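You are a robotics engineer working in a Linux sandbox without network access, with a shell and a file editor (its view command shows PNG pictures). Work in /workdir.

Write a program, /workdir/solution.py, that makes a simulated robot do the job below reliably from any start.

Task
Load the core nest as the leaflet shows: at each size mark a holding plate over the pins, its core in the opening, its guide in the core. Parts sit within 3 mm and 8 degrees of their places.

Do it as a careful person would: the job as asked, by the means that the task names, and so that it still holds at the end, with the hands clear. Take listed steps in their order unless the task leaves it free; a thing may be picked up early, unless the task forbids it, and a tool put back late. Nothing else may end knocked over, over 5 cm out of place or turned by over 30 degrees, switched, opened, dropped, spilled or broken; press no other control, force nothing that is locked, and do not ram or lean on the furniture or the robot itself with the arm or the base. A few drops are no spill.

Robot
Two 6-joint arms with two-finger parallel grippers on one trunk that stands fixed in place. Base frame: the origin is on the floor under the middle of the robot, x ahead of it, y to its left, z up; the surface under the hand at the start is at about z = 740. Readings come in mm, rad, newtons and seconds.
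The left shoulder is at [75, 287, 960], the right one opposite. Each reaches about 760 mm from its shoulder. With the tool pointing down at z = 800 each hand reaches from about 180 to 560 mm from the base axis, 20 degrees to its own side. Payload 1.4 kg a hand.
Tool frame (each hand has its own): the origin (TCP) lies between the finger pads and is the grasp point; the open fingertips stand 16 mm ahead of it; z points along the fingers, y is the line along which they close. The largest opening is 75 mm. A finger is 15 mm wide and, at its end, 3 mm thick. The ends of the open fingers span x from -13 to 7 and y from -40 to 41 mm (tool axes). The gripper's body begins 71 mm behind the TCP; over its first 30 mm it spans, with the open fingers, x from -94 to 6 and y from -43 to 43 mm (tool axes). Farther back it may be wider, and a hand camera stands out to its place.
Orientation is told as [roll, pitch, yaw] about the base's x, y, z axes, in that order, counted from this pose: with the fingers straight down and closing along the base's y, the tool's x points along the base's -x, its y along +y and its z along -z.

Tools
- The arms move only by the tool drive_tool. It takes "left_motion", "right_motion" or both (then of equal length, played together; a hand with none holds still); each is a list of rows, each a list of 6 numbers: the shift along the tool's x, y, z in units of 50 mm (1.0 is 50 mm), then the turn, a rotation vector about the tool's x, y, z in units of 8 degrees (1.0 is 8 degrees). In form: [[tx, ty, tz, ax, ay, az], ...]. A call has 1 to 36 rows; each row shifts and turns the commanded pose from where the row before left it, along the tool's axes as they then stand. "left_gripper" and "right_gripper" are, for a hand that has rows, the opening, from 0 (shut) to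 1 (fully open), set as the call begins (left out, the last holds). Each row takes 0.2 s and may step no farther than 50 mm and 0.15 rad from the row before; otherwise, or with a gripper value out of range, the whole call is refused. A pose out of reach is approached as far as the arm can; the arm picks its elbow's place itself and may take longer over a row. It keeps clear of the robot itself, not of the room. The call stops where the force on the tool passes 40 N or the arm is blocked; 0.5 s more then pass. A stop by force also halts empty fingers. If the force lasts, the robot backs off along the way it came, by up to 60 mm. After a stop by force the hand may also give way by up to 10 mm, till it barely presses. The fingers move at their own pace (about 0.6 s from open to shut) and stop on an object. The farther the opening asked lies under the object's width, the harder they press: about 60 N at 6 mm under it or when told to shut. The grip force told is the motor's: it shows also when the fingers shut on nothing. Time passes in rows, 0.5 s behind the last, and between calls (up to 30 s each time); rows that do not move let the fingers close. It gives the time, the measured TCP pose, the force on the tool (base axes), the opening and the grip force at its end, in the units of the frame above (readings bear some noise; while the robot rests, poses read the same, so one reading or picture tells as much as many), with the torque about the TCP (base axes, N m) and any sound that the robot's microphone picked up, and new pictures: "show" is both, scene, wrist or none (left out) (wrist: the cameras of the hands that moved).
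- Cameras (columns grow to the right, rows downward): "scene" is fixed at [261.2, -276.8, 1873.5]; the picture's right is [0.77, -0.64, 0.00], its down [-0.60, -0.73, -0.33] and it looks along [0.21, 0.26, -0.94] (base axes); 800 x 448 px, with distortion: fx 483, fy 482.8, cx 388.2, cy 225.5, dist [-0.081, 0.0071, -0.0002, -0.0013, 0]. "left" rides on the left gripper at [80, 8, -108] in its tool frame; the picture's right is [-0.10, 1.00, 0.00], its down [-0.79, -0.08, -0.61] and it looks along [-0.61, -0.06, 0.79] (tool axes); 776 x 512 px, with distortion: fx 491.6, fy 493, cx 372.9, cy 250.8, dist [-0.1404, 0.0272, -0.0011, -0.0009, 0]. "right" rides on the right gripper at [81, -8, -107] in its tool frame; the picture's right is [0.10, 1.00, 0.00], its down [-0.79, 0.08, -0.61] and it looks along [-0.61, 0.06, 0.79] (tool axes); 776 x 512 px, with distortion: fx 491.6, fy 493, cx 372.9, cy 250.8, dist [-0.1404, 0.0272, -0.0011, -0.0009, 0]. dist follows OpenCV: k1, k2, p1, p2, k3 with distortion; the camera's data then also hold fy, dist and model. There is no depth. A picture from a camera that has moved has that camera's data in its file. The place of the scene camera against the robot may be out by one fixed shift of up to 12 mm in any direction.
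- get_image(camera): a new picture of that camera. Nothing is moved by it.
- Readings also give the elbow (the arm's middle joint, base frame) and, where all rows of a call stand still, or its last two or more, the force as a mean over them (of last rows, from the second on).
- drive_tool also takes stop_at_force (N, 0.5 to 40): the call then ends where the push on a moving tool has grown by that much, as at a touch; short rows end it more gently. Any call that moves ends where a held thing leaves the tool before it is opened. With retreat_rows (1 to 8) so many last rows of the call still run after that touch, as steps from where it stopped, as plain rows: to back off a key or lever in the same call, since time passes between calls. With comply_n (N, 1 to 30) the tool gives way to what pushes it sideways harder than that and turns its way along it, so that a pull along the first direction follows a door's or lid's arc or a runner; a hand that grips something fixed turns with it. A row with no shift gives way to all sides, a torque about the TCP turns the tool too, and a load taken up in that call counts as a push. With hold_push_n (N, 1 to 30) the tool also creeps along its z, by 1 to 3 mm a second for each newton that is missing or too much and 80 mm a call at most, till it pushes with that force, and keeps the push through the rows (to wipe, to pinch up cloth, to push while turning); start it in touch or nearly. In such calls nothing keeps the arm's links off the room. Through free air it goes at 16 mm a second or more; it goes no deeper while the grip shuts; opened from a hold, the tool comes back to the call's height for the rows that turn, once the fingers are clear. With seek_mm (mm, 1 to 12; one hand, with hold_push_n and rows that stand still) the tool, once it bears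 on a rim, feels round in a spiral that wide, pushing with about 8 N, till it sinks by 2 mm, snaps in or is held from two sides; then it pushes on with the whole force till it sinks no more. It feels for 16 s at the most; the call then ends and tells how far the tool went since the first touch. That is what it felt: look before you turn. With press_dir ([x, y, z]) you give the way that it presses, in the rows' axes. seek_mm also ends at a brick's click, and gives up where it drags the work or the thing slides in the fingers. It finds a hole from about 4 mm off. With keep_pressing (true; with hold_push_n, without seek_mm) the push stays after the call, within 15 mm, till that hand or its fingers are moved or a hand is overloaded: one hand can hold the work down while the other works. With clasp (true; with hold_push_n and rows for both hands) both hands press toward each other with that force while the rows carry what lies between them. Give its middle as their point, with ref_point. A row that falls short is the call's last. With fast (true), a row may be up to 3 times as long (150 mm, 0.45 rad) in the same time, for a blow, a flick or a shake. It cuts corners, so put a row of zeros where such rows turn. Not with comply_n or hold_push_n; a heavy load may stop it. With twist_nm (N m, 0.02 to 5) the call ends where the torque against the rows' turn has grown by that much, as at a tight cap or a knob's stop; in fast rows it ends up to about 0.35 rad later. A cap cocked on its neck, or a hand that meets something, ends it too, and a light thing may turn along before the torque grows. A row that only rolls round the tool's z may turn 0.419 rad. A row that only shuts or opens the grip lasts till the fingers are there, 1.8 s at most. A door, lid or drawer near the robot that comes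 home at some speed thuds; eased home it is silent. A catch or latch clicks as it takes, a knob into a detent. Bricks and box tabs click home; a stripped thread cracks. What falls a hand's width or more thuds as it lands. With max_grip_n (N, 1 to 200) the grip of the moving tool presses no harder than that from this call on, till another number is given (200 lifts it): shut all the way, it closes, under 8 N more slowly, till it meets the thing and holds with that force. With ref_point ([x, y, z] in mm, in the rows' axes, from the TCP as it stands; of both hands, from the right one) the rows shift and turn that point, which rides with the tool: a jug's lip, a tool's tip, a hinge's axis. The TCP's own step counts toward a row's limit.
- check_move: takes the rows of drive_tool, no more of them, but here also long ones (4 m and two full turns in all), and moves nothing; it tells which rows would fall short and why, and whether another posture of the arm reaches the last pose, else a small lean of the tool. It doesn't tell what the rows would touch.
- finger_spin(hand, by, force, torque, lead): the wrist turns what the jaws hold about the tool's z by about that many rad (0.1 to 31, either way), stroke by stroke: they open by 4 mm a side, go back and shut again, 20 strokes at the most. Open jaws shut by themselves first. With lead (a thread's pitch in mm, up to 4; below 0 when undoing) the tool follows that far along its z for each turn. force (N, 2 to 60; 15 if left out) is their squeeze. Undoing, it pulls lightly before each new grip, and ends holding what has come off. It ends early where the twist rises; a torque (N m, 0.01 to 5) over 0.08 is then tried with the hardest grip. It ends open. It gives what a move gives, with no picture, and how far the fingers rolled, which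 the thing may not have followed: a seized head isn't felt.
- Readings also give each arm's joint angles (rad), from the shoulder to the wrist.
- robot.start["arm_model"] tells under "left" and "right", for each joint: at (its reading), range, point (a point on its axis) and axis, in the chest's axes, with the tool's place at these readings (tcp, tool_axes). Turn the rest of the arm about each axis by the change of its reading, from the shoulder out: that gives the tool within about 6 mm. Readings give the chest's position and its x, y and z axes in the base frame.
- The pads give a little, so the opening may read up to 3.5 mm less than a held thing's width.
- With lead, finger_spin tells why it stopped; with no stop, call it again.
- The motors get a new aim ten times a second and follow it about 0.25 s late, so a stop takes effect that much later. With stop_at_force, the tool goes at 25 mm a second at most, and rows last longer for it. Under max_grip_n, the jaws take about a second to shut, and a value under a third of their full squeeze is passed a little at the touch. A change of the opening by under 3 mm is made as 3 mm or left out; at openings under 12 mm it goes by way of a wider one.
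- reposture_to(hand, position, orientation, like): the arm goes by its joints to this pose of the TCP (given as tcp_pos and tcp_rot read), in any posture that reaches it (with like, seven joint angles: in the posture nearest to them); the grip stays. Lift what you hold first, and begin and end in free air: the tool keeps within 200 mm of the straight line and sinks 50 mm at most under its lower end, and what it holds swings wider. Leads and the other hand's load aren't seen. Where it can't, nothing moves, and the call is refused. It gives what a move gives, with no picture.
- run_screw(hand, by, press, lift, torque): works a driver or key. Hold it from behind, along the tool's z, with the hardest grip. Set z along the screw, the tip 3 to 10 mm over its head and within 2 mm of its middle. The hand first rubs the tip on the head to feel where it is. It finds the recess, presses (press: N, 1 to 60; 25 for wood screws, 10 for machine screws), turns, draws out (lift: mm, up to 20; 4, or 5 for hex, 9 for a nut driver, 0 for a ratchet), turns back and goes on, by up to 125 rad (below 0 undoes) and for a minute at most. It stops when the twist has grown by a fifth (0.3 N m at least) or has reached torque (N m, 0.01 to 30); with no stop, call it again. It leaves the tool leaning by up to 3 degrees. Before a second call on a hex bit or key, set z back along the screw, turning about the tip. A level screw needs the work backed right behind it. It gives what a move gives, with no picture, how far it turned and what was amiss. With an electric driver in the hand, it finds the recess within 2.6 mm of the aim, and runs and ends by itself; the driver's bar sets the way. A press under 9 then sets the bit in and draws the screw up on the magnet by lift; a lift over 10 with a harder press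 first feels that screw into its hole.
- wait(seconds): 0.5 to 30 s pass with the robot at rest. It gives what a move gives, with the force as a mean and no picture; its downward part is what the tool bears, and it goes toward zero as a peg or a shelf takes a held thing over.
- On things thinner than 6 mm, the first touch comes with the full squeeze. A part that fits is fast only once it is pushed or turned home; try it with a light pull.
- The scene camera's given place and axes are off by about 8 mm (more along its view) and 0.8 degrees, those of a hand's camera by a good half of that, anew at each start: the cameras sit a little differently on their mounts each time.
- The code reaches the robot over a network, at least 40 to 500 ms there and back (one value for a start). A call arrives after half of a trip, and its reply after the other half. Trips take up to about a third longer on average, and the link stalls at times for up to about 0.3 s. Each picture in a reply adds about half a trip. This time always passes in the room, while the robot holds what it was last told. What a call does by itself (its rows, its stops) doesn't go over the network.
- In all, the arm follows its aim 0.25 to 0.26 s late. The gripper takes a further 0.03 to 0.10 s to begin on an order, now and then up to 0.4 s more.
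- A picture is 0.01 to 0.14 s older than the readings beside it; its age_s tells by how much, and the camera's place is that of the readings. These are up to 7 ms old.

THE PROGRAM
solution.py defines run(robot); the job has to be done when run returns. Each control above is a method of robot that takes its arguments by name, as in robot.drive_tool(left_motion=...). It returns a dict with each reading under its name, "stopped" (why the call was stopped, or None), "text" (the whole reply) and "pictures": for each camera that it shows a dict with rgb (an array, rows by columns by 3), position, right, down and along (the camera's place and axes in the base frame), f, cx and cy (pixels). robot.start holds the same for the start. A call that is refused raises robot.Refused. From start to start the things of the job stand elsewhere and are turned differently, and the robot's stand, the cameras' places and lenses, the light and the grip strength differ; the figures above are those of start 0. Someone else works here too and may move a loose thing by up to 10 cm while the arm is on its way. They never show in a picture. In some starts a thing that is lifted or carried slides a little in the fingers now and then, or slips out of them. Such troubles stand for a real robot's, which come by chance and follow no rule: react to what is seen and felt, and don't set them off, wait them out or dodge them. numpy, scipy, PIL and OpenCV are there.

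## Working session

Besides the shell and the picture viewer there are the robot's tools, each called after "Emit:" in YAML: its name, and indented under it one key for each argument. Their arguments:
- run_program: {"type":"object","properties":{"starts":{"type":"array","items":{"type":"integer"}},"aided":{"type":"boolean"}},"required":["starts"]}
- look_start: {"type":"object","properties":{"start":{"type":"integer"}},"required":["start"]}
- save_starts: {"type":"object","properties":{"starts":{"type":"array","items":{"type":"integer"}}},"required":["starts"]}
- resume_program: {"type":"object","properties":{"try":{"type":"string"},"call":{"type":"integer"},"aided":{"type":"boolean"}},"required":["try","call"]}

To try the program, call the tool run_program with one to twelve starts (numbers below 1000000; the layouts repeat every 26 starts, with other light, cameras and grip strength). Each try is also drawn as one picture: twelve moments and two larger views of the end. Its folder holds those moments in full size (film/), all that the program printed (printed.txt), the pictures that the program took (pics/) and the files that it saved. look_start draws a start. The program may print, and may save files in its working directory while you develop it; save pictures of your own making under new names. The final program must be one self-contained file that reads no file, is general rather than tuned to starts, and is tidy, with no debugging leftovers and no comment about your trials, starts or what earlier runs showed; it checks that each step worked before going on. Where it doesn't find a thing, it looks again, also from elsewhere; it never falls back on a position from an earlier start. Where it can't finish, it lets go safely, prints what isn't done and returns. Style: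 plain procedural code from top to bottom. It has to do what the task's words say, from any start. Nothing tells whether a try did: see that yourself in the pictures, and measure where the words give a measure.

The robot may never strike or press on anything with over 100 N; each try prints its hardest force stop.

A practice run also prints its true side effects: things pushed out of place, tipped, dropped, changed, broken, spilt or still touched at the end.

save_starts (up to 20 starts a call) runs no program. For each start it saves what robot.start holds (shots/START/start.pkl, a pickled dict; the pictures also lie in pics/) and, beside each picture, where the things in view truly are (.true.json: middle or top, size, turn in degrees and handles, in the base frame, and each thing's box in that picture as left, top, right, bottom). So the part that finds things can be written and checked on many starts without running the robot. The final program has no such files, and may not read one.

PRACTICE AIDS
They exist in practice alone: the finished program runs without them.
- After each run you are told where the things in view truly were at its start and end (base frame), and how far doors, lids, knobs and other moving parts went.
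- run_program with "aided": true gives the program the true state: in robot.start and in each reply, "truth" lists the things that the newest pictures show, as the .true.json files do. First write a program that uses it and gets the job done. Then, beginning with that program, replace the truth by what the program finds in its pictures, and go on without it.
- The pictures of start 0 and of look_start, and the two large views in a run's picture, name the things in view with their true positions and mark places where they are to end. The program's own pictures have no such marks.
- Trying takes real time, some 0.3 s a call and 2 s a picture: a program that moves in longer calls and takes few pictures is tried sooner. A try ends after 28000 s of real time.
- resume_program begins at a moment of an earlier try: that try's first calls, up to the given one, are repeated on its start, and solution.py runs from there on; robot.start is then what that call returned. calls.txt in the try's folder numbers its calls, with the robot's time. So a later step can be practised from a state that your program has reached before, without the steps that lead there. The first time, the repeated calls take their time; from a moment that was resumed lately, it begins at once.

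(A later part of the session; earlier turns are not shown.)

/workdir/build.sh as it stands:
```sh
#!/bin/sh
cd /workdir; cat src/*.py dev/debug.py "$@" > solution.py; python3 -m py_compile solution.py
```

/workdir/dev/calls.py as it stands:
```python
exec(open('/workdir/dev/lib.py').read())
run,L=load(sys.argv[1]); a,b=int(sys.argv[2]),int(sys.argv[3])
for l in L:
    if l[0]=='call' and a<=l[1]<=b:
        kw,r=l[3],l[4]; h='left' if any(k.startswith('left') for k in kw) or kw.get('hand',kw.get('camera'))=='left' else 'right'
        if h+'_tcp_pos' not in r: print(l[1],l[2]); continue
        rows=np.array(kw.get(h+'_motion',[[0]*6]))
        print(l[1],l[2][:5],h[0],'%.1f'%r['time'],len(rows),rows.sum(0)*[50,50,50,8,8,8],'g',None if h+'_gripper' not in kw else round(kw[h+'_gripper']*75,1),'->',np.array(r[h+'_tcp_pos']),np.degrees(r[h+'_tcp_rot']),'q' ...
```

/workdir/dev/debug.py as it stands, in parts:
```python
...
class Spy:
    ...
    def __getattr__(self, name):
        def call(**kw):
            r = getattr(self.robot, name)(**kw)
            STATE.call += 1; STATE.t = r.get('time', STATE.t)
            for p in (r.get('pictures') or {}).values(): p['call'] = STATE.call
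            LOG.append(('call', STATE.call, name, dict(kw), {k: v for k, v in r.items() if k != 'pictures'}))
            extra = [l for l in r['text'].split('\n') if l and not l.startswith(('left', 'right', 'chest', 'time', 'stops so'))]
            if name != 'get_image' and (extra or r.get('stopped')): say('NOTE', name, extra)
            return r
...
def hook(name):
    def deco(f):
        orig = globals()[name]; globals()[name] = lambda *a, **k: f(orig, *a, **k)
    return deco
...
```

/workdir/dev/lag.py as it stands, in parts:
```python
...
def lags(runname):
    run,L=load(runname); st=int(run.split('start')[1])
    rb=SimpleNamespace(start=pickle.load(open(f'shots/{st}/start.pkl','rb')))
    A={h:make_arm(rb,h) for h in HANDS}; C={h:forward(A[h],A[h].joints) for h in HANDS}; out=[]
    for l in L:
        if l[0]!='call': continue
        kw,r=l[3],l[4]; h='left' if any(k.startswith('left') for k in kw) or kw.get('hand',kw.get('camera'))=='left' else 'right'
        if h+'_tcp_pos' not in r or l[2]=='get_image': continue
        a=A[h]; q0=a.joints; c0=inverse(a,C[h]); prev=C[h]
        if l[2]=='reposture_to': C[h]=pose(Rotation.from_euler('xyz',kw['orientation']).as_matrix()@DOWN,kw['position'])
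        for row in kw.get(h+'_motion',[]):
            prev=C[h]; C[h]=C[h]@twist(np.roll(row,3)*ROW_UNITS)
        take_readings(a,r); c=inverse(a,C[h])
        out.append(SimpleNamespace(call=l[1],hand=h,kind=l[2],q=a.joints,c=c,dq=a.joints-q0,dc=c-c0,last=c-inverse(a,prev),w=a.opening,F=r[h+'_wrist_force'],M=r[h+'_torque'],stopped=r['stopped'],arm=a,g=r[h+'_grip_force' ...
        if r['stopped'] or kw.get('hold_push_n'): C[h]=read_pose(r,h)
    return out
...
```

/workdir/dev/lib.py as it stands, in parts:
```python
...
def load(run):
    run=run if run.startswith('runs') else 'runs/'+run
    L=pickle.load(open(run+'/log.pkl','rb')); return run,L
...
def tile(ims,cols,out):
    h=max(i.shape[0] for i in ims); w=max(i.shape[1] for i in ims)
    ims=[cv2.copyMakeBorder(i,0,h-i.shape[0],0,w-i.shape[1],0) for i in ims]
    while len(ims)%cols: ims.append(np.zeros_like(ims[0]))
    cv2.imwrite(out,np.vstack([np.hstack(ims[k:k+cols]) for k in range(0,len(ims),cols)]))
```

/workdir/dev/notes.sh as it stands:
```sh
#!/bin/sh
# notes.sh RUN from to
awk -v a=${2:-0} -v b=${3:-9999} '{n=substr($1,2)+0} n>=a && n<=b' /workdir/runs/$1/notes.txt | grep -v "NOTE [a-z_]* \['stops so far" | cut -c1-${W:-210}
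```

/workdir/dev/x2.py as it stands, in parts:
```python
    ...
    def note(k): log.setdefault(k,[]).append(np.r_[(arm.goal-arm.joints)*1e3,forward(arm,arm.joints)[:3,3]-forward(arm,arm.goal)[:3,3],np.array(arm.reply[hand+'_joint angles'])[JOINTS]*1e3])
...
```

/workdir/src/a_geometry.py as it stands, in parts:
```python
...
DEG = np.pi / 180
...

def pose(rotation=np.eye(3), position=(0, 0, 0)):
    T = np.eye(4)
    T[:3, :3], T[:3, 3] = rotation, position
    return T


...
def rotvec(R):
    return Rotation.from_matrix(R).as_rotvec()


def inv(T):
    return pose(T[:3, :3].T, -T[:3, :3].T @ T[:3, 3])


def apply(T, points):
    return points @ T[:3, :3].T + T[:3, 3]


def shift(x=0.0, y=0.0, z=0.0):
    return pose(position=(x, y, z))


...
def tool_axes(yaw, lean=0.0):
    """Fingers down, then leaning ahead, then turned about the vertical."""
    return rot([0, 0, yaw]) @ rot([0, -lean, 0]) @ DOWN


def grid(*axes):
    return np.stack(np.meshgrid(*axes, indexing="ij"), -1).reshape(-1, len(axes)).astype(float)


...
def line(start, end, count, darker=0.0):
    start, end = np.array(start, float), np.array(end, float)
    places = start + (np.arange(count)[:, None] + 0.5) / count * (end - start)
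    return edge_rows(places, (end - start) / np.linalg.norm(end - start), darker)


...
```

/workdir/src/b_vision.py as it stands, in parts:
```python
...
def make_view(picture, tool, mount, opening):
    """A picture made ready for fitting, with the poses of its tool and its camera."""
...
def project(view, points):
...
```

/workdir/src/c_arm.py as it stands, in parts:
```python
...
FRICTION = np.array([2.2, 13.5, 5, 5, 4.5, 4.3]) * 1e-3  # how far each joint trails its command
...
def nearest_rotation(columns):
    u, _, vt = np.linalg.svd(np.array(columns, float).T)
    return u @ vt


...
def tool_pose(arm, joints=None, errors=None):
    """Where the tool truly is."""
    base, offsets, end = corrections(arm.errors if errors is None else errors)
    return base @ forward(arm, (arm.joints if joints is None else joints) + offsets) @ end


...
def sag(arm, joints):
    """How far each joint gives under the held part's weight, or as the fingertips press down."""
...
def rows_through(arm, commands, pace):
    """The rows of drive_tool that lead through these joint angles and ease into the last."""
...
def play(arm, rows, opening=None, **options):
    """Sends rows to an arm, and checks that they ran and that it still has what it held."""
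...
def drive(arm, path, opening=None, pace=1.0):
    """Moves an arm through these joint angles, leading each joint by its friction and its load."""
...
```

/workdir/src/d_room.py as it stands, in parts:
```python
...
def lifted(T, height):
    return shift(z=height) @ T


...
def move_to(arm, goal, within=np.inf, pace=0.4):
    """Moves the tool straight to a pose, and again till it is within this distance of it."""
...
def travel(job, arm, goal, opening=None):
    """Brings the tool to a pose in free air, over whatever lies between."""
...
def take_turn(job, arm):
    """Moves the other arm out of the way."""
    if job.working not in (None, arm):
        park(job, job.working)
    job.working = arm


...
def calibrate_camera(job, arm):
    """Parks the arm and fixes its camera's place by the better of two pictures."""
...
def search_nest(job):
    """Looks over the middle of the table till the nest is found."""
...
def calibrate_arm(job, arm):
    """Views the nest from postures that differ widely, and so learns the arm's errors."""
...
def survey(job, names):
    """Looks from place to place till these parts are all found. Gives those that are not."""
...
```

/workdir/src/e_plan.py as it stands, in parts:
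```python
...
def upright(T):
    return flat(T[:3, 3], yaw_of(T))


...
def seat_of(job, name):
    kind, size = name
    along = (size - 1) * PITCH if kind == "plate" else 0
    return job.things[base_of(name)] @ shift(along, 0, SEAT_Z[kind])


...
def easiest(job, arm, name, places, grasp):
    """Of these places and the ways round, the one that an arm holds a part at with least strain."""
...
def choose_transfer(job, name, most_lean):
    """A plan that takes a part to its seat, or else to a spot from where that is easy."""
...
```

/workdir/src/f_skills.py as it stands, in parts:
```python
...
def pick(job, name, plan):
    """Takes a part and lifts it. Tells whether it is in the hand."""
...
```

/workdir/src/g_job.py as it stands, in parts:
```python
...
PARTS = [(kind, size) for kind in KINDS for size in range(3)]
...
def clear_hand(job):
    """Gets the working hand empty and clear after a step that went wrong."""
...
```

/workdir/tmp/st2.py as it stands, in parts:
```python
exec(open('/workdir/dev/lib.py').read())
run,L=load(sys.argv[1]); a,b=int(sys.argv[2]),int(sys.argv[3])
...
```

View /workdir/tmp/a.png

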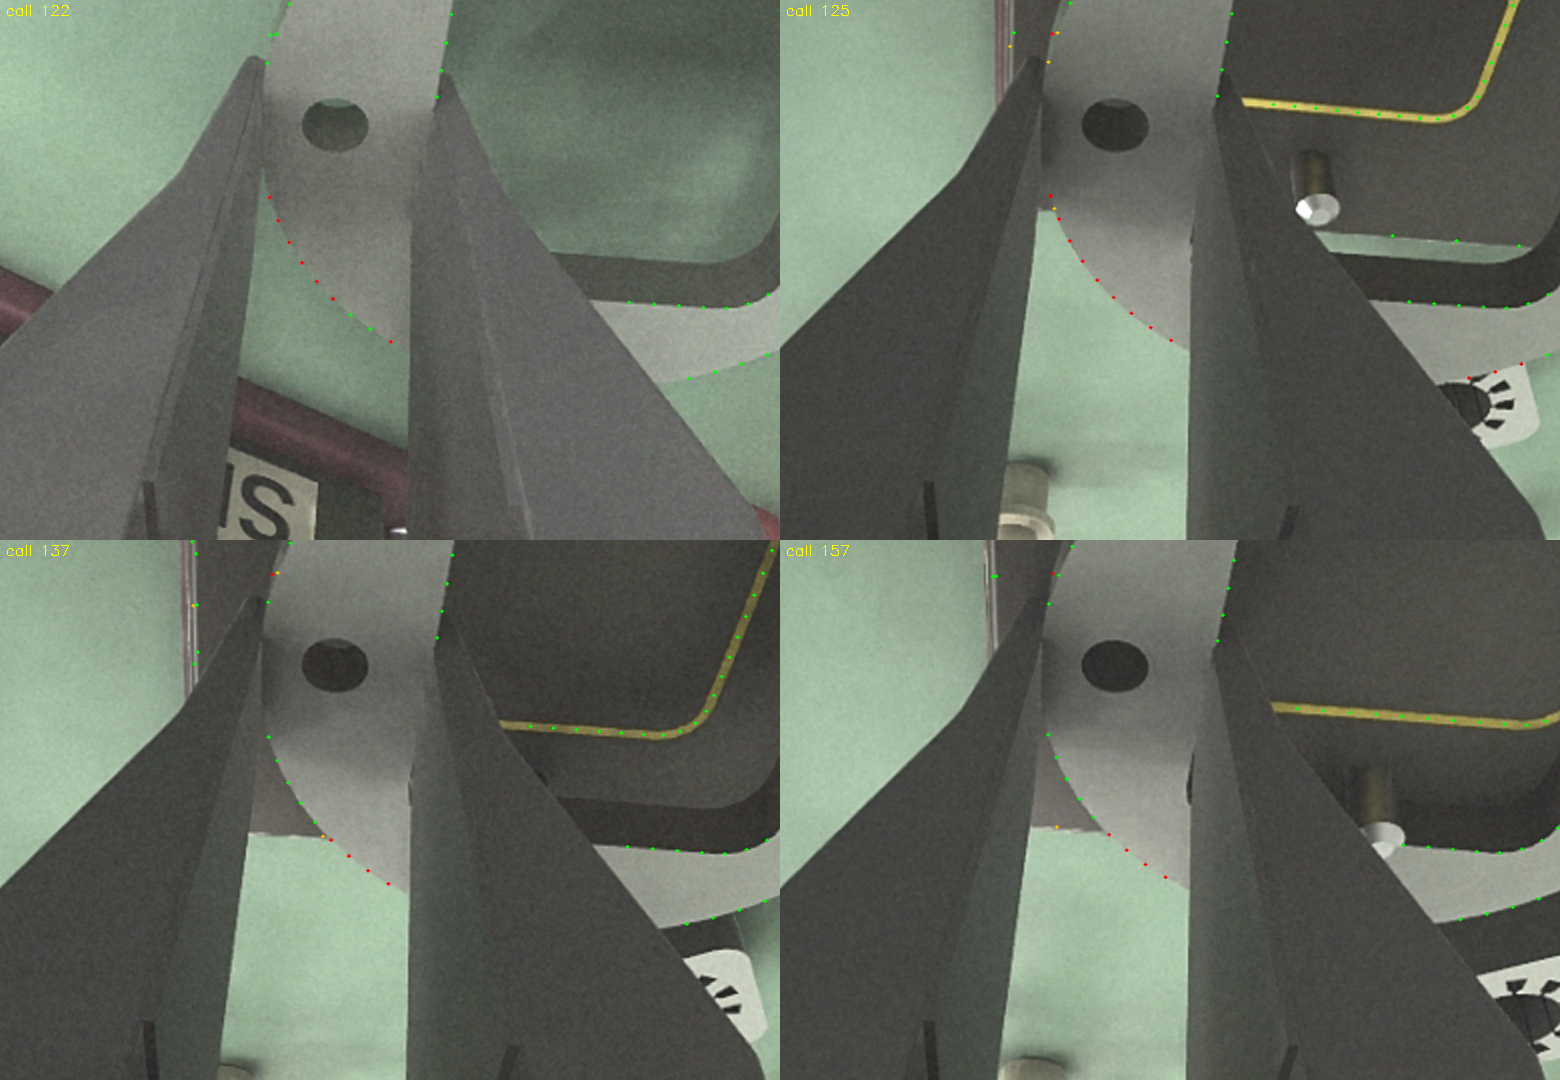

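```bash
cd /workdir; cat > tmp/top.py <<'E'
exec(open('/workdir/dev/lib.py').read())
ims=[]
for st in map(int,sys.argv[1:]):
    s=pickle.load(open(f'shots/{st}/start.pkl','rb')); p=s['pictures']['scene']
    cam=pose(nearest_rotation([p[k] for k in ('right','down','along')]),p['position'])
    v=make_view(p,pose(),cam,75)
    xs=np.arange(1100,-100,-2.); ys=np.arange(900,-900,-2.)
    P=grid(xs,ys,[740]); px=project(v,P).reshape(len(xs),len(ys),2).astype(np.float32)
    im=cv2.remap(p['rgb'],px,None,cv2.INTER_LINEAR)[...,::-1].astype(np.float32); im=np.clip(im*190/np.percentile(im,90),0,255).astype(np.uint8).copy()
    for y in range(-800,801,100):
        c=int((900-y)/2); cv2.line(im,(c,0),(c,8),(0,255,255)); cv2.putText(im,str(y),(c-14,20),0,0.35,(0,255,255))
    for x in range(0,1001,100):
        r=int((1100-x)/2); cv2.line(im,(0,r),(8,r),(0,255,255)); cv2.putText(im,str(x),(10,r+4),0,0.35,(0,255,255))
    cv2.putText(im,'start %d'%st,(400,590),0,0.6,(0,255,255))
    ims.append(im)
tile(ims,2,'tmp/a.png')
E
python3 tmp/top.py 1 11 12 18
```

```text
(no output)
```

View /workdir/tmp/a.png

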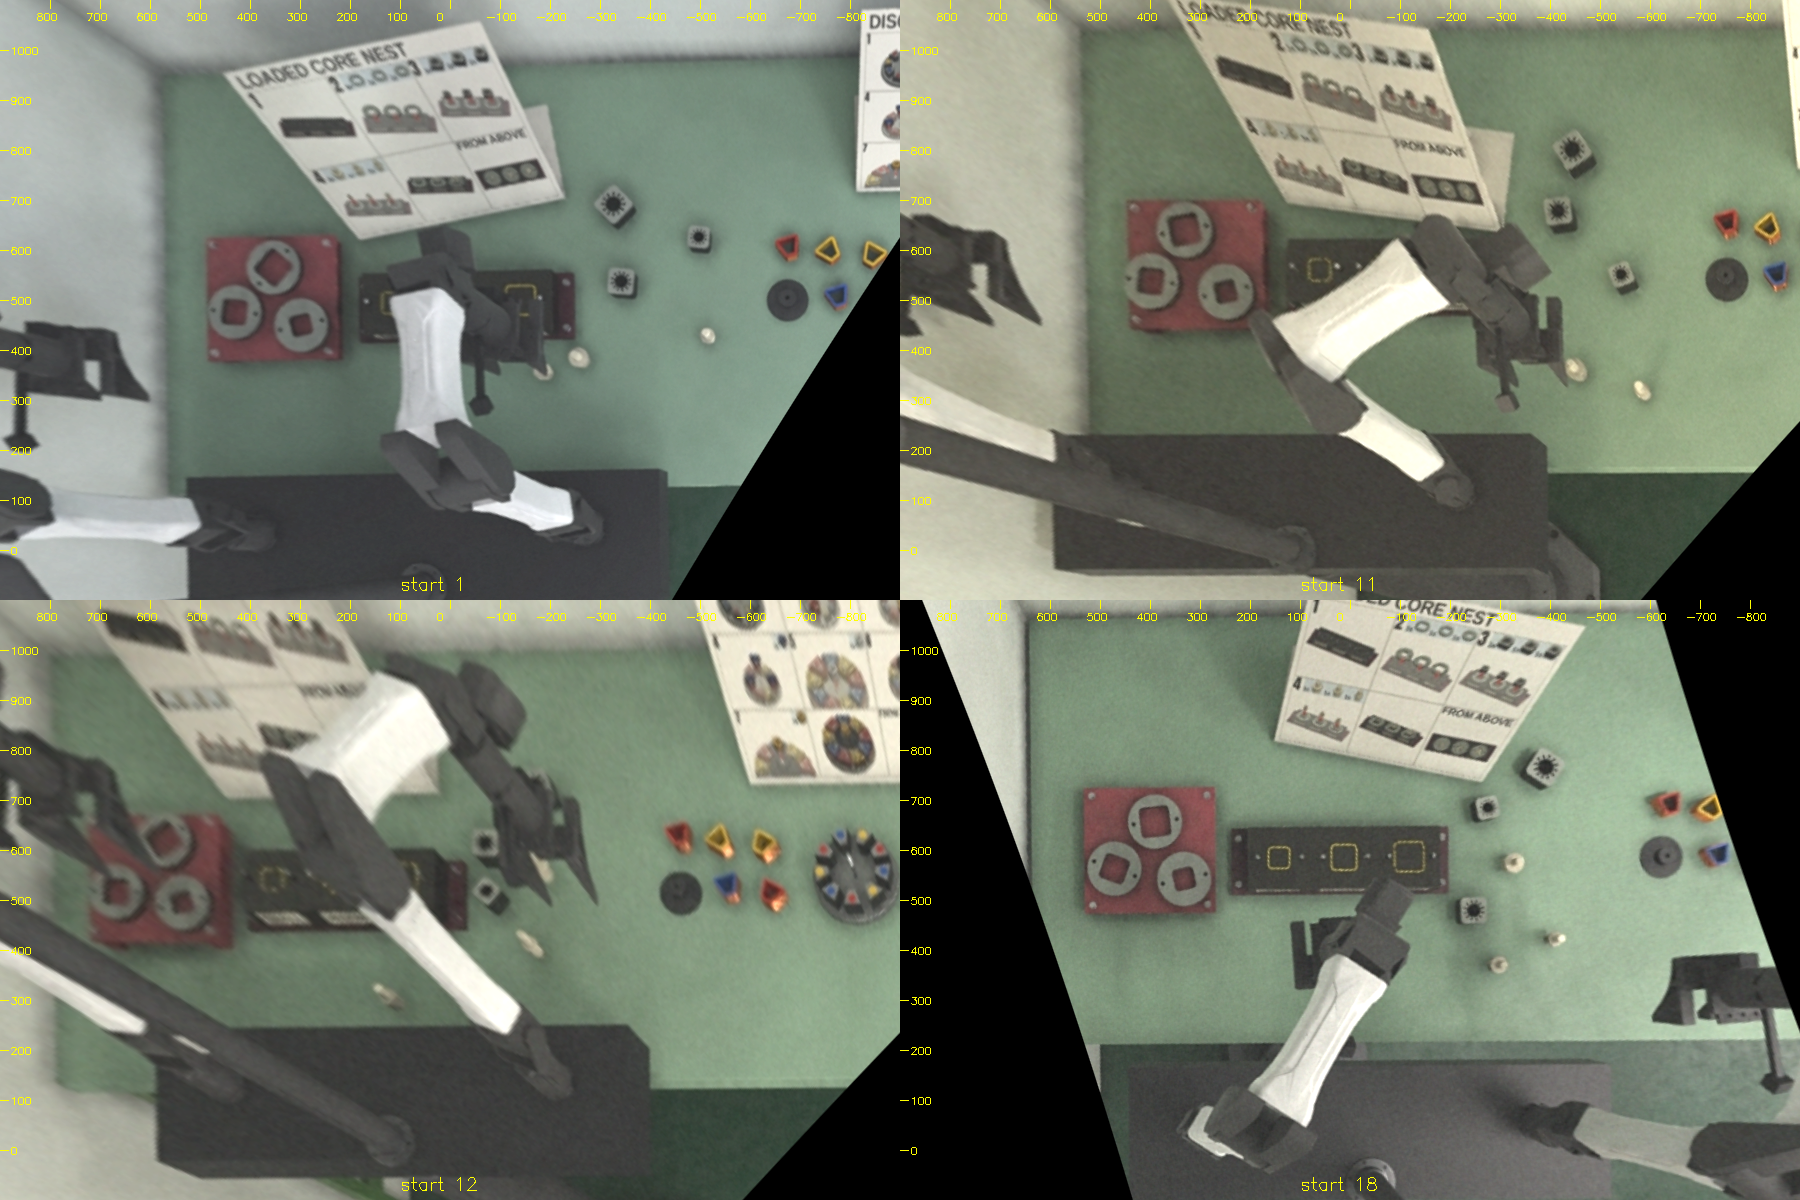

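```bash
cd /workdir; python3 dev/calls.py 015_start9 344 347 | cut -c1-200; W=150 dev/notes.sh 015_start9 325 348 | tail -5;  python3 dev/calls.py 015_start18 312 315 | cut -c1-200; cat > tmp/leaf.py <<'E'
import json,glob,numpy as np
for st in range(26):
    T={}
    for f in glob.glob(f'/workdir/shots/{st}/pics/*.true.json'):
        d=json.load(open(f)); d=d if isinstance(d,list) else d.get('things',d)
        for t in d: T.setdefault(t['name'],t)
    l=[t for n,t in T.items() if 'leaflet' in n]; n=[t for k,t in T.items() if 'nest' in k]
    print(st,[{k:v for k,v in t.items() if k in('middle','top','size','turn_deg','turn','turned')} for t in l],[t.get('middle') for t in n])
E
python3 tmp/leaf.py 2>&1 | cut -c1-200
```

```text
344 drive l 736.0 12 [ 4.3 -8.  44.4  2.1  1.2 -0.7] g None -> [500.9  94.4 810.8] [  2.1  -2.7 -90.6] q [0.51, 1.02, 0.97, 1.09, 1.55, -1.07] w 41.8 F [-3.0, 1.2, 7.2] []
345 get_image
346 drive l 737.7 3 [-4.4 -4.  -1.7  1.  -1.1  1.2] g None -> [499.6  92.4 810.9] [  2.2  -3.  -91. ] q [0.51, 1.01, 0.99, 1.08, 1.54, -1.07] w 41.8 F [-5.5, 1.8, 6.6] []
347 drive l 738.7 3 [0. 0. 0. 0. 0. 0.] g 51.8 -> [499.7  94.1 810.4] [  2.1  -2.7 -90.8] q [0.51, 1.01, 0.98, 1.09, 1.55, -1.07] w 51.8 F [2.2, -1.5, 1.7] ['stops so far: 1, the hardest at 40 N', 'st
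[327 707s]   off [ 5.9 -9.  10.7] [-2. -2. -0.] q 0.87/113 q 0.84/87 base [-2.2 -2.1 -1.3] F [5.6, -2.0, 8.7]
[329 710s]   off [  0.6 -10.4  18. ] [-2.5 -0.6 -0.5] q 0.85/113 q 0.80/80 base [-1.7 -0.6  1. ] F [-1.1, 0.9, -3.9]
[335 719s]   off [-4.9 -0.4 13.9] [ 0.1  0.8 -0.3] q 0.80/113 q 0.77/102 base [-1.4  2.1  1.1] F [-2.3, 1.2, -2.9]
[344 736s]   steps 9 [ -0.9   0.6 -11. ] [-0.6 -0.4  3.3]
[345 736s]   off [-0.4  0.6  0.4] [ 0.1 -0.1 -0.1] q 0.88/96 q 0.73/105 base [-1.5  1.  -1.9] F [-3.0, 1.2, 7.2]
312 drive r 661.6 6 [12.8 -2.4 15.3  0.1  0.1 -0. ] g None -> [542.2  42.2 823.7] [  5.7 -36.4  -7.2] q [0.67, 1.04, 0.95, 0.61, 1.93, 0.67] w 49.8 F [2.6, 2.7, 5.4] []
313 get_image
314 drive r 663.8 5 [ 32.4 -10.8  14.5   2.5   4.9  -2.1] g None -> [540.9  42.7 821.6] [  6.  -36.2  -7.2] q [0.68, 1.04, 0.96, 0.59, 1.93, 0.67] w 49.8 F [1.3, 0.9, 9.0] []
315 drive r 664.8 3 [0. 0. 0. 0. 0. 0.] g 59.8 -> [543.3  42.2 823.9] [  6.4 -36.9  -7.9] q [0.67, 1.04, 0.97, 0.58, 1.93, 0.67] w 59.8 F [1.5, 1.0, -0.7] ['stops so far: 1, the hardest at 40 N', 'sto
0 [] []
1 [] []
2 [] []
3 [] []
4 [] []
5 [] []
6 [] []
7 [] []
8 [] []
9 [] []
10 [] []
11 [] []
12 [] []
13 [{'size': [420.0, 193.0, 265.0]}] []
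14 [] []
15 [] []
16 [] []
17 [] []
18 [] []
19 [] []
20 [] []
21 [] []
22 [] []
23 [{'size': [420.0, 193.0, 265.0]}] []
24 [] []
25 [] []
```

```bash
cd /workdir; cat > dev/x6.py <<'E'
def jacobian(arm, point):
    poses = [tool_pose(arm, arm.joints + step) for step in np.eye(7, 6) * 1e-3]
    return np.array([np.r_[rotvec(T[:3, :3] @ poses[6][:3, :3].T), apply(T, point) - apply(poses[6], point)] for T in poses[:6]]).T / 1e-3
def nudge(arm, goal, point, free, zw=1.0, centre=False):
    T = tool_pose(arm); W = np.array([8, 8, 50, 1, 1, zw])
    e = np.r_[rotvec(goal[:3, :3] @ T[:3, :3].T), apply(goal, point) - apply(T, point)]
    dq = np.zeros(6); J = jacobian(arm, point)
    dq[free] = np.linalg.lstsq(W[:, None] * J[:, free], W * e, rcond=None)[0]
    drive(arm, [arm.joints + dq], pace=0.4)
def centre(arm):
    lag = arm.command - sag(arm, arm.joints) - arm.joints
    c = arm.command.copy(); c[1] -= np.sign(lag[1]) * min(abs(lag[1]) + 0.004, FRICTION[1])
    rows = rows_through(arm, [arm.command, c], 0.4); arm.command = c; play(arm, rows)
R = []
def trial(job, arm, goal, point, v):
    err = lambda: apply(tool_pose(arm), point) - apply(goal, point)
    tilt = lambda: np.linalg.norm(rotvec(goal[:3, :3] @ tool_pose(arm)[:3, :3].T)[:2]) / DEG
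    rec = []; note = lambda k: rec.append((k, err(), tilt(), STATE.call))
    move_to(arm, lifted(goal, 25)); move_to(arm, lifted(goal, 12))
    if v == 0:
        for _ in range(4):
            for h in (8, 3): move_to(arm, lifted(goal, h))
            if np.hypot(*err()[:2]) < 1.3: break
        note('s'); move_to(arm, lifted(goal, -4), pace=0.2); note('d')
    else:
        move_to(arm, lifted(goal, 6)); note('s')
        if v >= 2: centre(arm); note('c')
        for _ in range(12):
            e = err()
            if np.hypot(*e[:2]) > 0.9: nudge(arm, goal, point, [0, 3, 4, 5], 0.0); note('w')
            else: nudge(arm, lifted(goal, e[2] - (3 if v < 3 else 5)), point, [0, 2, 3, 4, 5]); note('d')
            if err()[2] < -3: break
    R.append((arm.hand, arm.held, v, rec))
@hook('work')
def _(orig, job):
    for a in job.arms: calibrate_camera(job, a)
    arm = job.arms[0]; search_nest(job); calibrate_arm(job, arm); survey(job, PARTS[:1])
    name = PARTS[0]; plan = choose_transfer(job, name, 36 * DEG); pick(job, name, plan)
    seat = upright(seat_of(job, name))
    try:
        for dx in (0, -40):
            end = easiest(job, arm, name, [shift(dx, 0, 55) @ seat], plan.grasp)[1]
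            goal = end @ inv(arm.in_hand); travel(job, arm, lifted(goal, 30))
            for v in (0, 1, 2, 3) * 2: trial(job, arm, goal, arm.in_hand[:3, 3], v)
        clear_hand(job)
    except Mishap: pass
    arm.held = None
    arm = job.arms[1]; take_turn(job, arm)
    for lean, x in ((0, 480), (28, 570)):
        goal = pose(tool_axes(0.3, lean * DEG), (x, -170, 880)); travel(job, arm, lifted(goal, 30), 20)
        for v in (0, 1, 2, 3) * 2: trial(job, arm, goal, np.array([0, 0, 35.]), v)
    pickle.dump(R, open('trials.pkl', 'wb'))
E
./build.sh dev/x6.py
```

```text
(no output)
```

Emit:
run_program:
  starts: [9,15,18,25,6,8]

```text
start 9: the program ran to its end; ended at 548 s after 324 calls; force stops 0; side effects: none; picture: runs/016_start9/film.png
truly, at the start (base frame, mm): small bore holding plate middle [464.0, 283.0, 773.0], turned -78.0 degrees; small square core middle [566.0, -475.0, 753.0], turned -4.0 degrees; small bore guide middle [443.0, -377.0, 762.0], turned -145.0 degrees; medium bore holding plate middle [511.0, 443.0, 773.0], turned -112.0 degrees; medium square core middle [564.0, -291.0, 753.0], turned 120.0 degrees; large bore holding plate middle [580.0, 357.0, 773.0], turned -67.0 degrees; large square core middle [724.0, -343.0, 753.0], turned -39.0 degrees; large bore guide middle [615.0, -398.0, 762.0], turned -36.0 degrees; blue coil middle [505.0, -765.0, 750.0], turned 16.0 degrees
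truly, at the end (base frame, mm): small bore holding plate middle [368.0, 170.0, 745.0], turned -30.0 degrees; small square core middle [566.0, -475.0, 753.0], turned -4.0 degrees; small bore guide middle [443.0, -377.0, 762.0], turned -145.0 degrees; medium square core middle [564.0, -291.0, 753.0], turned 120.0 degrees; medium bore guide middle [383.0, -354.0, 762.0], turned -160.0 degrees; large square core middle [724.0, -343.0, 753.0], turned -39.0 degrees; large bore guide middle [615.0, -398.0, 762.0], turned -36.0 degrees
Not done: the small plate is not seated.
Not done: the medium plate is not seated.
Not done: the large plate is not seated.
Not done: the small core is not seated.
Not done: the medium core is not seated.
Not done: the large core is not seated.
Not done: the small guide is not seated.
Not done: the medium guide is not seated.
Not done: the large guide is not seated.
[324] END cpu 8

start 15: the program ran to its end; ended at 80 s after 34 calls; force stops 0; side effects: none; picture: runs/016_start15/film.png
truly, at the start (base frame, mm): small bore holding plate middle [464.0, 183.0, 773.0], turned -78.0 degrees; small square core middle [486.0, -551.0, 753.0], turned 66.0 degrees; small bore guide middle [396.0, -393.0, 762.0], turned -84.0 degrees; medium bore holding plate middle [495.0, 331.0, 773.0], turned -121.0 degrees; medium square core middle [550.0, -406.0, 753.0], turned -7.0 degrees; medium bore guide middle [306.0, -216.0, 762.0], turned 165.0 degrees; large bore holding plate middle [570.0, 238.0, 773.0], turned -52.0 degrees; large square core middle [683.0, -452.0, 753.0], turned -110.0 degrees; large bore guide middle [329.0, -374.0, 762.0], turned -71.0 degrees
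truly, at the end (base frame, mm): small bore holding plate middle [461.0, 181.0, 773.0], turned -78.0 degrees; small square core middle [486.0, -551.0, 753.0], turned 66.0 degrees; small bore guide middle [396.0, -393.0, 762.0], turned -84.0 degrees; medium bore holding plate middle [495.0, 331.0, 773.0], turned -121.0 degrees; medium square core middle [550.0, -406.0, 753.0], turned -7.0 degrees; medium bore guide middle [306.0, -216.0, 762.0], turned 165.0 degrees; large bore holding plate middle [570.0, 238.0, 773.0], turned -52.0 degrees; large square core middle [683.0, -452.0, 753.0], turned -110.0 degrees; large bore guide middle [329.0, -374.0, 762.0], turned -71.0 degrees; leaflet middle [798.0, -79.0, 873.0], turned -83.0 degrees
[34] NOTE drive_tool ['stopped in row 8 (left hand): the held thing left the tool; the commanded pose is now the measured one']
Traceback (most recent call last):
  File "solution.py", line 1432, in _
    try: orig(Spy(robot))
         ~~~~^^^^^^^^^^^^
  File "solution.py", line 1319, in run
    work(job)
    ~~~~^^^^^
  File "solution.py", line 1353, in <lambda>
    orig = globals()[name]; globals()[name] = lambda *a, **k: f(orig, *a, **k)
                                                              ~^^^^^^^^^^^^^^^
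  File "solution.py", line 1473, in _
    name = PARTS[0]; plan = choose_transfer(job, name, 36 * DEG); pick(job, name, plan)
                                                                  ~~~~^^^^^^^^^^^^^^^^^
  File "solution.py", line 1353, in <lambda>
    orig = globals()[name]; globals()[name] = lambda *a, **k: f(orig, *a, **k)
                                                              ~^^^^^^^^^^^^^^^
  File "solution.py", line 1409, in _
    r = orig(job, name, plan)
  File "solution.py", line 1164, in pick
    move_to(arm, lifted(tool_pose(arm), 25), 8)
    ~~~~~~~^^^^^^^^^^^^^^^^^^^^^^^^^^^^^^^^^^^^
  File "solution.py", line 744, in move_to
    drive(arm, straight(arm, tool_pose(arm), goal), pace=pace)
    ~~~~~^^^^^^^^^^^^^^^^^^^^^^^^^^^^^^^^^^^^^^^^^^^^^^^^^^^^^
  File "solution.py", line 1353, in <lambda>
    orig = globals()[name]; globals()[name] = lambda *a, **k: f(orig, *a, **k)
                                                              ~^^^^^^^^^^^^^^^
  File "solution.py", line 1367, in _
    q0 = arm.joints; r = orig(arm, path, *a, **k)
                         ~~~~^^^^^^^^^^^^^^^^^^^^
  File "solution.py", line 680, in drive
    play(arm, rows_through(arm, commands, pace), opening)
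    ~~~~^^^^^^^^^^^^^^^^^^^^^^^^^^^^^^^^^^^^^^^^^^^^^^^^^
  File "solution.py", line 664, in play
    raise Mishap
<run_path>.Mishap
[34] END cpu 5

start 18: the program ran to its end; ended at 511 s after 290 calls; force stops 0; side effects: none; picture: runs/016_start18/film.png
truly, at the start (base frame, mm): small bore holding plate middle [514.0, 333.0, 773.0], turned -78.0 degrees; small square core middle [649.0, -259.0, 753.0], turned 100.0 degrees; small bore guide middle [393.0, -391.0, 762.0], turned 126.0 degrees; medium bore holding plate middle [535.0, 467.0, 773.0], turned -110.0 degrees; medium square core middle [450.0, -231.0, 753.0], turned 1.0 degrees; medium bore guide middle [343.0, -282.0, 762.0], turned -83.0 degrees; large bore holding plate middle [625.0, 388.0, 773.0], turned -84.0 degrees; large square core middle [727.0, -372.0, 753.0], turned -123.0 degrees; large bore guide middle [542.0, -312.0, 762.0], turned 127.0 degrees; coil keeper middle [555.0, -615.0, 749.0], turned -90.0 degrees
truly, at the end (base frame, mm): small bore holding plate middle [454.0, 146.0, 768.0], turned -92.0 degrees; small square core middle [649.0, -259.0, 753.0], turned 100.0 degrees; small bore guide middle [393.0, -391.0, 762.0], turned 126.0 degrees; medium bore holding plate middle [535.0, 467.0, 773.0], turned -110.0 degrees; medium square core middle [450.0, -231.0, 753.0], turned 1.0 degrees; medium bore guide middle [343.0, -282.0, 762.0], turned -83.0 degrees; large bore holding plate middle [625.0, 388.0, 773.0], turned -84.0 degrees; large square core middle [727.0, -372.0, 753.0], turned -123.0 degrees; large bore guide middle [542.0, -312.0, 762.0], turned 127.0 degrees
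[152] NOTE drive_tool ['stopped in row 8 (left hand): the held thing left the tool; the commanded pose is now the measured one']
Not done: the small plate is not seated.
Not done: the medium plate is not seated.
Not done: the large plate is not seated.
Not done: the small core is not seated.
Not done: the medium core is not seated.
Not done: the large core is not seated.
Not done: the small guide is not seated.
Not done: the medium guide is not seated.
Not done: the large guide is not seated.
[290] END cpu 8

start 25: the program ran to its end; ended at 465 s after 285 calls; force stops 0; side effects: none; picture: runs/016_start25/film.png
truly, at the start (base frame, mm): small bore holding plate middle [464.0, 283.0, 773.0], turned -78.0 degrees; small square core middle [460.0, -391.0, 753.0], turned 154.0 degrees; small bore guide middle [411.0, -468.0, 762.0], turned -70.0 degrees; medium bore holding plate middle [480.0, 437.0, 773.0], turned -120.0 degrees; medium square core middle [516.0, -299.0, 753.0], turned -99.0 degrees; medium bore guide middle [363.0, -219.0, 762.0], turned -131.0 degrees; large bore holding plate middle [584.0, 370.0, 773.0], turned -62.0 degrees; large square core middle [703.0, -307.0, 753.0], turned 145.0 degrees; large bore guide middle [376.0, -308.0, 762.0], turned -153.0 degrees
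truly, at the end (base frame, mm): small bore holding plate middle [367.0, 171.0, 745.0], turned -30.0 degrees; small square core middle [460.0, -391.0, 753.0], turned 154.0 degrees; small bore guide middle [411.0, -468.0, 762.0], turned -70.0 degrees; medium bore holding plate middle [480.0, 437.0, 773.0], turned -120.0 degrees; medium square core middle [516.0, -299.0, 753.0], turned -99.0 degrees; medium bore guide middle [363.0, -219.0, 762.0], turned -131.0 degrees; large bore holding plate middle [584.0, 370.0, 773.0], turned -62.0 degrees; large square core middle [703.0, -307.0, 753.0], turned 145.0 degrees; large bore guide middle [376.0, -308.0, 762.0], turned -153.0 degrees
Not done: the small plate is not seated.
Not done: the medium plate is not seated.
Not done: the large plate is not seated.
Not done: the small core is not seated.
Not done: the medium core is not seated.
Not done: the large core is not seated.
Not done: the small guide is not seated.
Not done: the medium guide is not seated.
Not done: the large guide is not seated.
[285] END cpu 8

start 6: the program ran to its end; ended at 64 s after 32 calls; force stops 0; side effects: nl plate small is still touched; picture: runs/016_start6/film.png
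truly, at the start (base frame, mm): small bore holding plate middle [464.0, 233.0, 773.0], turned -78.0 degrees; small square core middle [524.0, -511.0, 753.0], turned 155.0 degrees; small bore guide middle [326.0, -392.0, 762.0], turned 166.0 degrees; medium bore holding plate middle [481.0, 373.0, 773.0], turned -125.0 degrees; medium square core middle [550.0, -420.0, 753.0], turned 168.0 degrees; medium bore guide middle [263.0, -272.0, 762.0], turned 151.0 degrees; large bore holding plate middle [553.0, 293.0, 773.0], turned -34.0 degrees; large square core middle [654.0, -417.0, 753.0], turned -45.0 degrees; large bore guide middle [476.0, -429.0, 762.0], turned -63.0 degrees
truly, at the end (base frame, mm): small bore holding plate middle [463.0, 232.0, 793.0], turned -78.0 degrees; small square core middle [524.0, -511.0, 753.0], turned 155.0 degrees; small bore guide middle [326.0, -392.0, 762.0], turned 166.0 degrees; medium bore holding plate middle [481.0, 373.0, 773.0], turned -125.0 degrees; medium square core middle [550.0, -420.0, 753.0], turned 168.0 degrees; medium bore guide middle [263.0, -272.0, 762.0], turned 151.0 degrees; large bore holding plate middle [553.0, 293.0, 773.0], turned -34.0 degrees; large square core middle [654.0, -417.0, 753.0], turned -45.0 degrees; large bore guide middle [476.0, -429.0, 762.0], turned -63.0 degrees; leaflet middle [759.0, -78.0, 873.0], turned -70.0 degrees
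Traceback (most recent call last):
  File "solution.py", line 1432, in _
    try: orig(Spy(robot))
         ~~~~^^^^^^^^^^^^
  File "solution.py", line 1319, in run
    work(job)
    ~~~~^^^^^
  File "solution.py", line 1353, in <lambda>
    orig = globals()[name]; globals()[name] = lambda *a, **k: f(orig, *a, **k)
                                                              ~^^^^^^^^^^^^^^^
  File "solution.py", line 1478, in _
    goal = end @ inv(arm.in_hand); travel(job, arm, lifted(goal, 30))
           ~~~~^~~~~~~~~~~~~~~~~~
ValueError: matmul: Input operand 0 does not have enough dimensions (has 0, gufunc core with signature (n?,k),(k,m?)->(n?,m?) requires 1)
[32] END cpu 4

start 8: the program ran to its end; ended at 520 s after 308 calls; force stops 0; side effects: none; picture: runs/016_start8/film.png
truly, at the start (base frame, mm): small bore holding plate middle [464.0, 283.0, 773.0], turned -78.0 degrees; small square core middle [670.0, -522.0, 753.0], turned 101.0 degrees; small bore guide middle [419.0, -525.0, 762.0], turned -101.0 degrees; medium bore holding plate middle [458.0, 419.0, 773.0], turned -106.0 degrees; medium square core middle [525.0, -312.0, 753.0], turned -73.0 degrees; medium bore guide middle [327.0, -192.0, 762.0], turned 164.0 degrees; large bore holding plate middle [560.0, 382.0, 773.0], turned -26.0 degrees; large square core middle [615.0, -374.0, 753.0], turned 81.0 degrees; large bore guide middle [380.0, -261.0, 762.0], turned -79.0 degrees; coil keeper middle [505.0, -665.0, 749.0], turned -90.0 degrees; blue coil middle [505.0, -765.0, 750.0], turned 16.0 degrees
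truly, at the end (base frame, mm): small bore holding plate middle [365.0, 171.0, 745.0], turned -30.0 degrees; small square core middle [670.0, -522.0, 753.0], turned 101.0 degrees; small bore guide middle [419.0, -525.0, 762.0], turned -101.0 degrees; medium bore holding plate middle [458.0, 419.0, 773.0], turned -106.0 degrees; medium square core middle [525.0, -312.0, 753.0], turned -73.0 degrees; medium bore guide middle [327.0, -192.0, 762.0], turned 164.0 degrees; large bore holding plate middle [560.0, 382.0, 773.0], turned -26.0 degrees; large square core middle [615.0, -374.0, 753.0], turned 81.0 degrees; large bore guide middle [380.0, -261.0, 762.0], turned -79.0 degrees
Not done: the small plate is not seated.
Not done: the medium plate is not seated.
Not done: the large plate is not seated.
Not done: the small core is not seated.
Not done: the medium core is not seated.
Not done: the large core is not seated.
Not done: the small guide is not seated.
Not done: the medium guide is not seated.
Not done: the large guide is not seated.
[308] END cpu 8
```

```bash
cd /workdir; cat > tmp/tr.py <<'E'
import pickle,glob,sys,numpy as np,collections
np.set_printoptions(precision=1,suppress=True)
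S=collections.defaultdict(list)
for f in sorted(glob.glob('/workdir/runs/%s_*/trials.pkl'%sys.argv[1])):
    for hand,held,v,rec in pickle.load(open(f,'rb')):
        E=np.array([r[1] for r in rec]); lat=np.hypot(E[:,0],E[:,1])
        for rim in (-1.5,-.5,.5,1.5):
            i=np.argmax(E[:,2]<rim) if (E[:,2]<rim).any() else None
            if i is None or i==0: S[bool(held),v].append((np.nan,len(rec),0)); continue
            S[bool(held),v].append((max(lat[i],lat[i-1]),len(rec),rec[i][2]))
        if len(sys.argv)>2 and str(v) in sys.argv[2]: print(f.split('/')[-2][4:],hand[0],'P' if held else '-',v,rec[0][3],' '.join('%s%.1f/%.1f'%(r[0],l,r[1][2]) for r,l in zip(rec,lat)))
for k in sorted(S):
    a=np.array(S[k]); print(k,len(a)//4,'nan %.2f'%np.isnan(a[:,0]).mean(),'lat pct',np.nanpercentile(a[:,0],[50,80,95,100]),'>2: %.2f'%np.mean(a[:,0]>2),'calls %.1f'%a[:,1].mean(),'tilt',np.percentile(a[:,2],[50,95]))
E
python3 tmp/tr.py 016 2
```

```text
start18 l P 2 48 s1.1/7.3 c1.7/6.3 w0.7/6.8 d0.7/3.3 d1.7/-1.6 w1.7/-1.6 w1.2/-1.4 w1.6/-1.6 w0.7/-0.4 d1.9/-2.2 w3.9/-5.5
start18 l P 2 95 s0.6/1.3 c0.4/1.7 d0.7/1.6 d1.9/0.2 w5.3/-3.6
start18 l P 2 128 s0.2/6.5 c1.3/6.3 w0.3/6.2 d0.2/3.2 d1.2/-1.3 w0.3/-1.0 d1.1/-1.3 w7.0/-6.4
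start18 r - 2 170 s0.5/5.1 c0.8/5.2 d0.3/1.9 d0.4/-1.8 d1.8/-9.0
start18 r - 2 196 s0.2/4.5 c3.1/-0.7 w5.0/1.3 w2.8/-2.9 w5.2/-1.7 w1.3/-3.0 w1.0/-1.5 w4.2/0.2 w1.6/-2.5 w2.8/-4.9
start18 r - 2 236 s0.4/6.6 c1.0/7.0 w3.3/2.1 w0.5/3.5 d1.3/1.4 w2.0/0.1 w0.4/-0.6 d0.4/-5.0
start18 r - 2 269 s1.1/1.8 c1.0/0.2 w0.8/0.2 d0.1/-1.7 d0.7/-5.7
start25 l P 2 50 s1.7/3.1 c1.2/4.0 w0.9/3.8 d0.2/-3.6
start25 l P 2 71 s1.4/3.8 c1.2/4.4 w0.8/4.1 d1.7/1.2 w1.0/-2.1 w3.4/-1.4 w0.3/-2.2 d1.4/-8.4
start25 l P 2 106 s0.2/4.4 c0.9/2.5 w2.8/2.6 w1.4/2.3 w2.1/2.8 w1.5/2.6 w1.6/2.7 w3.2/3.4 w0.4/2.3 d3.3/2.3 w2.7/-1.8 w1.2/-2.1 w0.3/-1.9 d2.6/-5.0
start25 l P 2 141 s0.4/3.8 c1.4/4.8 w3.5/4.1 w1.7/4.2 w1.8/4.2 w1.6/4.4 w0.5/4.2 d2.4/1.9 w1.2/0.3 w1.7/0.6 w0.8/0.3 d2.6/-1.5 w0.6/-2.0 d2.1/-4.2
start25 r - 2 187 s0.5/4.9 c1.4/0.7 w4.0/1.4 w1.0/2.9 w0.7/1.0 d2.1/-6.4
start25 r - 2 215 s2.7/1.7 c1.8/1.8 w3.1/1.0 w0.4/-1.1 d3.0/-10.0
start25 r - 2 248 s1.3/5.2 c1.4/5.1 w2.3/6.0 w1.5/5.9 w0.6/5.3 d1.5/0.1 w0.5/-0.3 d0.2/-3.8
start25 r - 2 274 s3.2/-0.3 c1.5/-1.1 w3.6/1.6 w1.8/-0.9 w0.5/-1.1 d1.0/-5.3
start8 l P 2 47 s0.3/4.4 c0.7/4.8 d1.6/3.5 w2.5/0.5 w3.0/1.9 w1.9/0.4 w1.4/-0.5 w1.7/-0.6 w4.6/1.4 w0.8/0.7 d1.3/-2.0 w1.5/-3.5
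start8 l P 2 79 s0.9/4.9 c0.9/6.3 d1.9/6.7 w2.5/5.1 w0.9/5.2 w0.7/2.9 d2.5/2.4 w5.1/0.8 w0.8/-0.7 d2.8/-2.3 w2.7/-3.1
start8 l P 2 123 s2.0/2.1 c2.2/2.2 w2.2/4.0 w1.3/3.4 w1.6/2.9 w2.4/2.8 w0.4/2.7 d1.7/0.3 w1.6/-0.8 w0.3/-1.2 d2.2/-2.9 w2.3/-5.2
start8 l P 2 155 s2.3/7.8 c1.8/4.6 w0.7/4.2 d2.4/3.3 w2.3/1.2 w0.3/1.4 d2.5/0.3 w2.5/-1.3 w1.1/-1.5 w0.7/-1.4 d2.9/-1.5 w1.9/-4.4
start8 r - 2 197 s0.9/5.8 c0.7/3.4 d1.2/-2.7 w2.7/-4.6
start8 r - 2 230 s0.5/3.4 c1.4/1.7 w6.2/4.9 w1.8/2.8 w2.2/3.4 w1.2/2.7 w2.1/1.1 w1.7/1.8 w0.7/1.6 d3.2/-7.5
start8 r - 2 263 s1.8/-0.3 c1.2/1.9 w1.0/1.7 w2.0/3.3 w1.4/2.8 w1.2/2.8 w0.9/1.0 w2.1/2.6 w0.9/2.0 d1.3/0.5 w4.3/-5.6
start8 r - 2 298 s1.2/-0.1 c2.3/-3.1 w0.3/-3.6
start9 l P 2 58 s2.1/5.0 c1.2/5.6 w1.5/5.9 w0.6/5.7 d3.4/5.7 w2.0/2.2 w1.0/2.4 w0.7/2.6 d2.3/-0.7 w1.5/-1.7 w0.8/-1.3 d2.5/-4.3
start9 l P 2 94 s2.8/6.9 c2.4/6.4 w2.0/4.7 w2.0/4.7 w1.5/3.8 w1.1/3.4 w0.4/3.1 d2.1/2.5 w3.3/-2.0 w2.4/-0.6 w0.6/-2.0 d3.2/-2.9 w2.9/-7.5
start9 l P 2 138 s1.5/4.3 c1.5/4.9 w1.4/4.0 w0.5/3.8 d3.4/2.6 w0.9/1.0 w0.3/0.3 d2.4/-0.9 w0.5/-2.9 d2.5/-4.5
start9 l P 2 177 s0.1/3.8 c0.5/3.7 d2.3/3.0 w3.2/-0.2 w1.8/0.5 w0.9/0.8 d2.0/0.7 w3.6/-2.5 w0.9/-2.4 w1.4/-1.9 w1.2/-2.3 w0.2/-2.3 d3.8/-2.7 w3.0/-4.7
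start9 r - 2 221 s0.5/7.9 c1.6/2.6 w0.4/2.8 d0.8/-1.1 d0.3/-1.8 d0.9/-8.2
start9 r - 2 255 s0.6/5.8 c2.1/3.3 w3.9/4.7 w0.9/5.2 w1.8/6.7 w1.6/5.2 w1.2/4.4 w0.2/6.2 d0.1/3.7 d0.7/-0.6 d0.5/-2.6 d0.3/-4.9
start9 r - 2 287 s1.0/3.9 c0.2/3.8 d0.3/2.3 d0.3/-0.2 d1.3/-6.4
start9 r - 2 313 s1.3/5.1 c0.8/4.2 d1.4/-0.5 w1.4/-1.1 w0.6/-0.5 d1.4/-5.8
(False, 0) 16 nan 0.14 lat pct [1.1 1.3 2.2 2.3] >2: 0.09 calls 2.0 tilt [0.3 0.5]
(False, 1) 16 nan 0.08 lat pct [1.6 2.9 4.1 5.9] >2: 0.39 calls 4.8 tilt [0.3 1.1]
(False, 2) 16 nan 0.09 lat pct [1.3 3.1 3.3 5. ] >2: 0.34 calls 6.9 tilt [0.3 0.7]
(False, 3) 16 nan 0.17 lat pct [1.6 2.5 4.6 4.6] >2: 0.30 calls 6.1 tilt [0.2 0.6]
(True, 0) 16 nan 0.23 lat pct [1.5 2.3 5.9 5.9] >2: 0.17 calls 2.0 tilt [0.1 0.4]
(True, 1) 15 nan 0.02 lat pct [2.4 3.6 4.4 5.5] >2: 0.53 calls 5.6 tilt [0.4 0.9]
(True, 2) 15 nan 0.02 lat pct [2.4 3.3 5.2 7. ] >2: 0.62 calls 10.7 tilt [0.5 1. ]
(True, 3) 15 nan 0.00 lat pct [1.8 3.  5.  6.8] >2: 0.48 calls 6.9 tilt [0.7 1.3]
```

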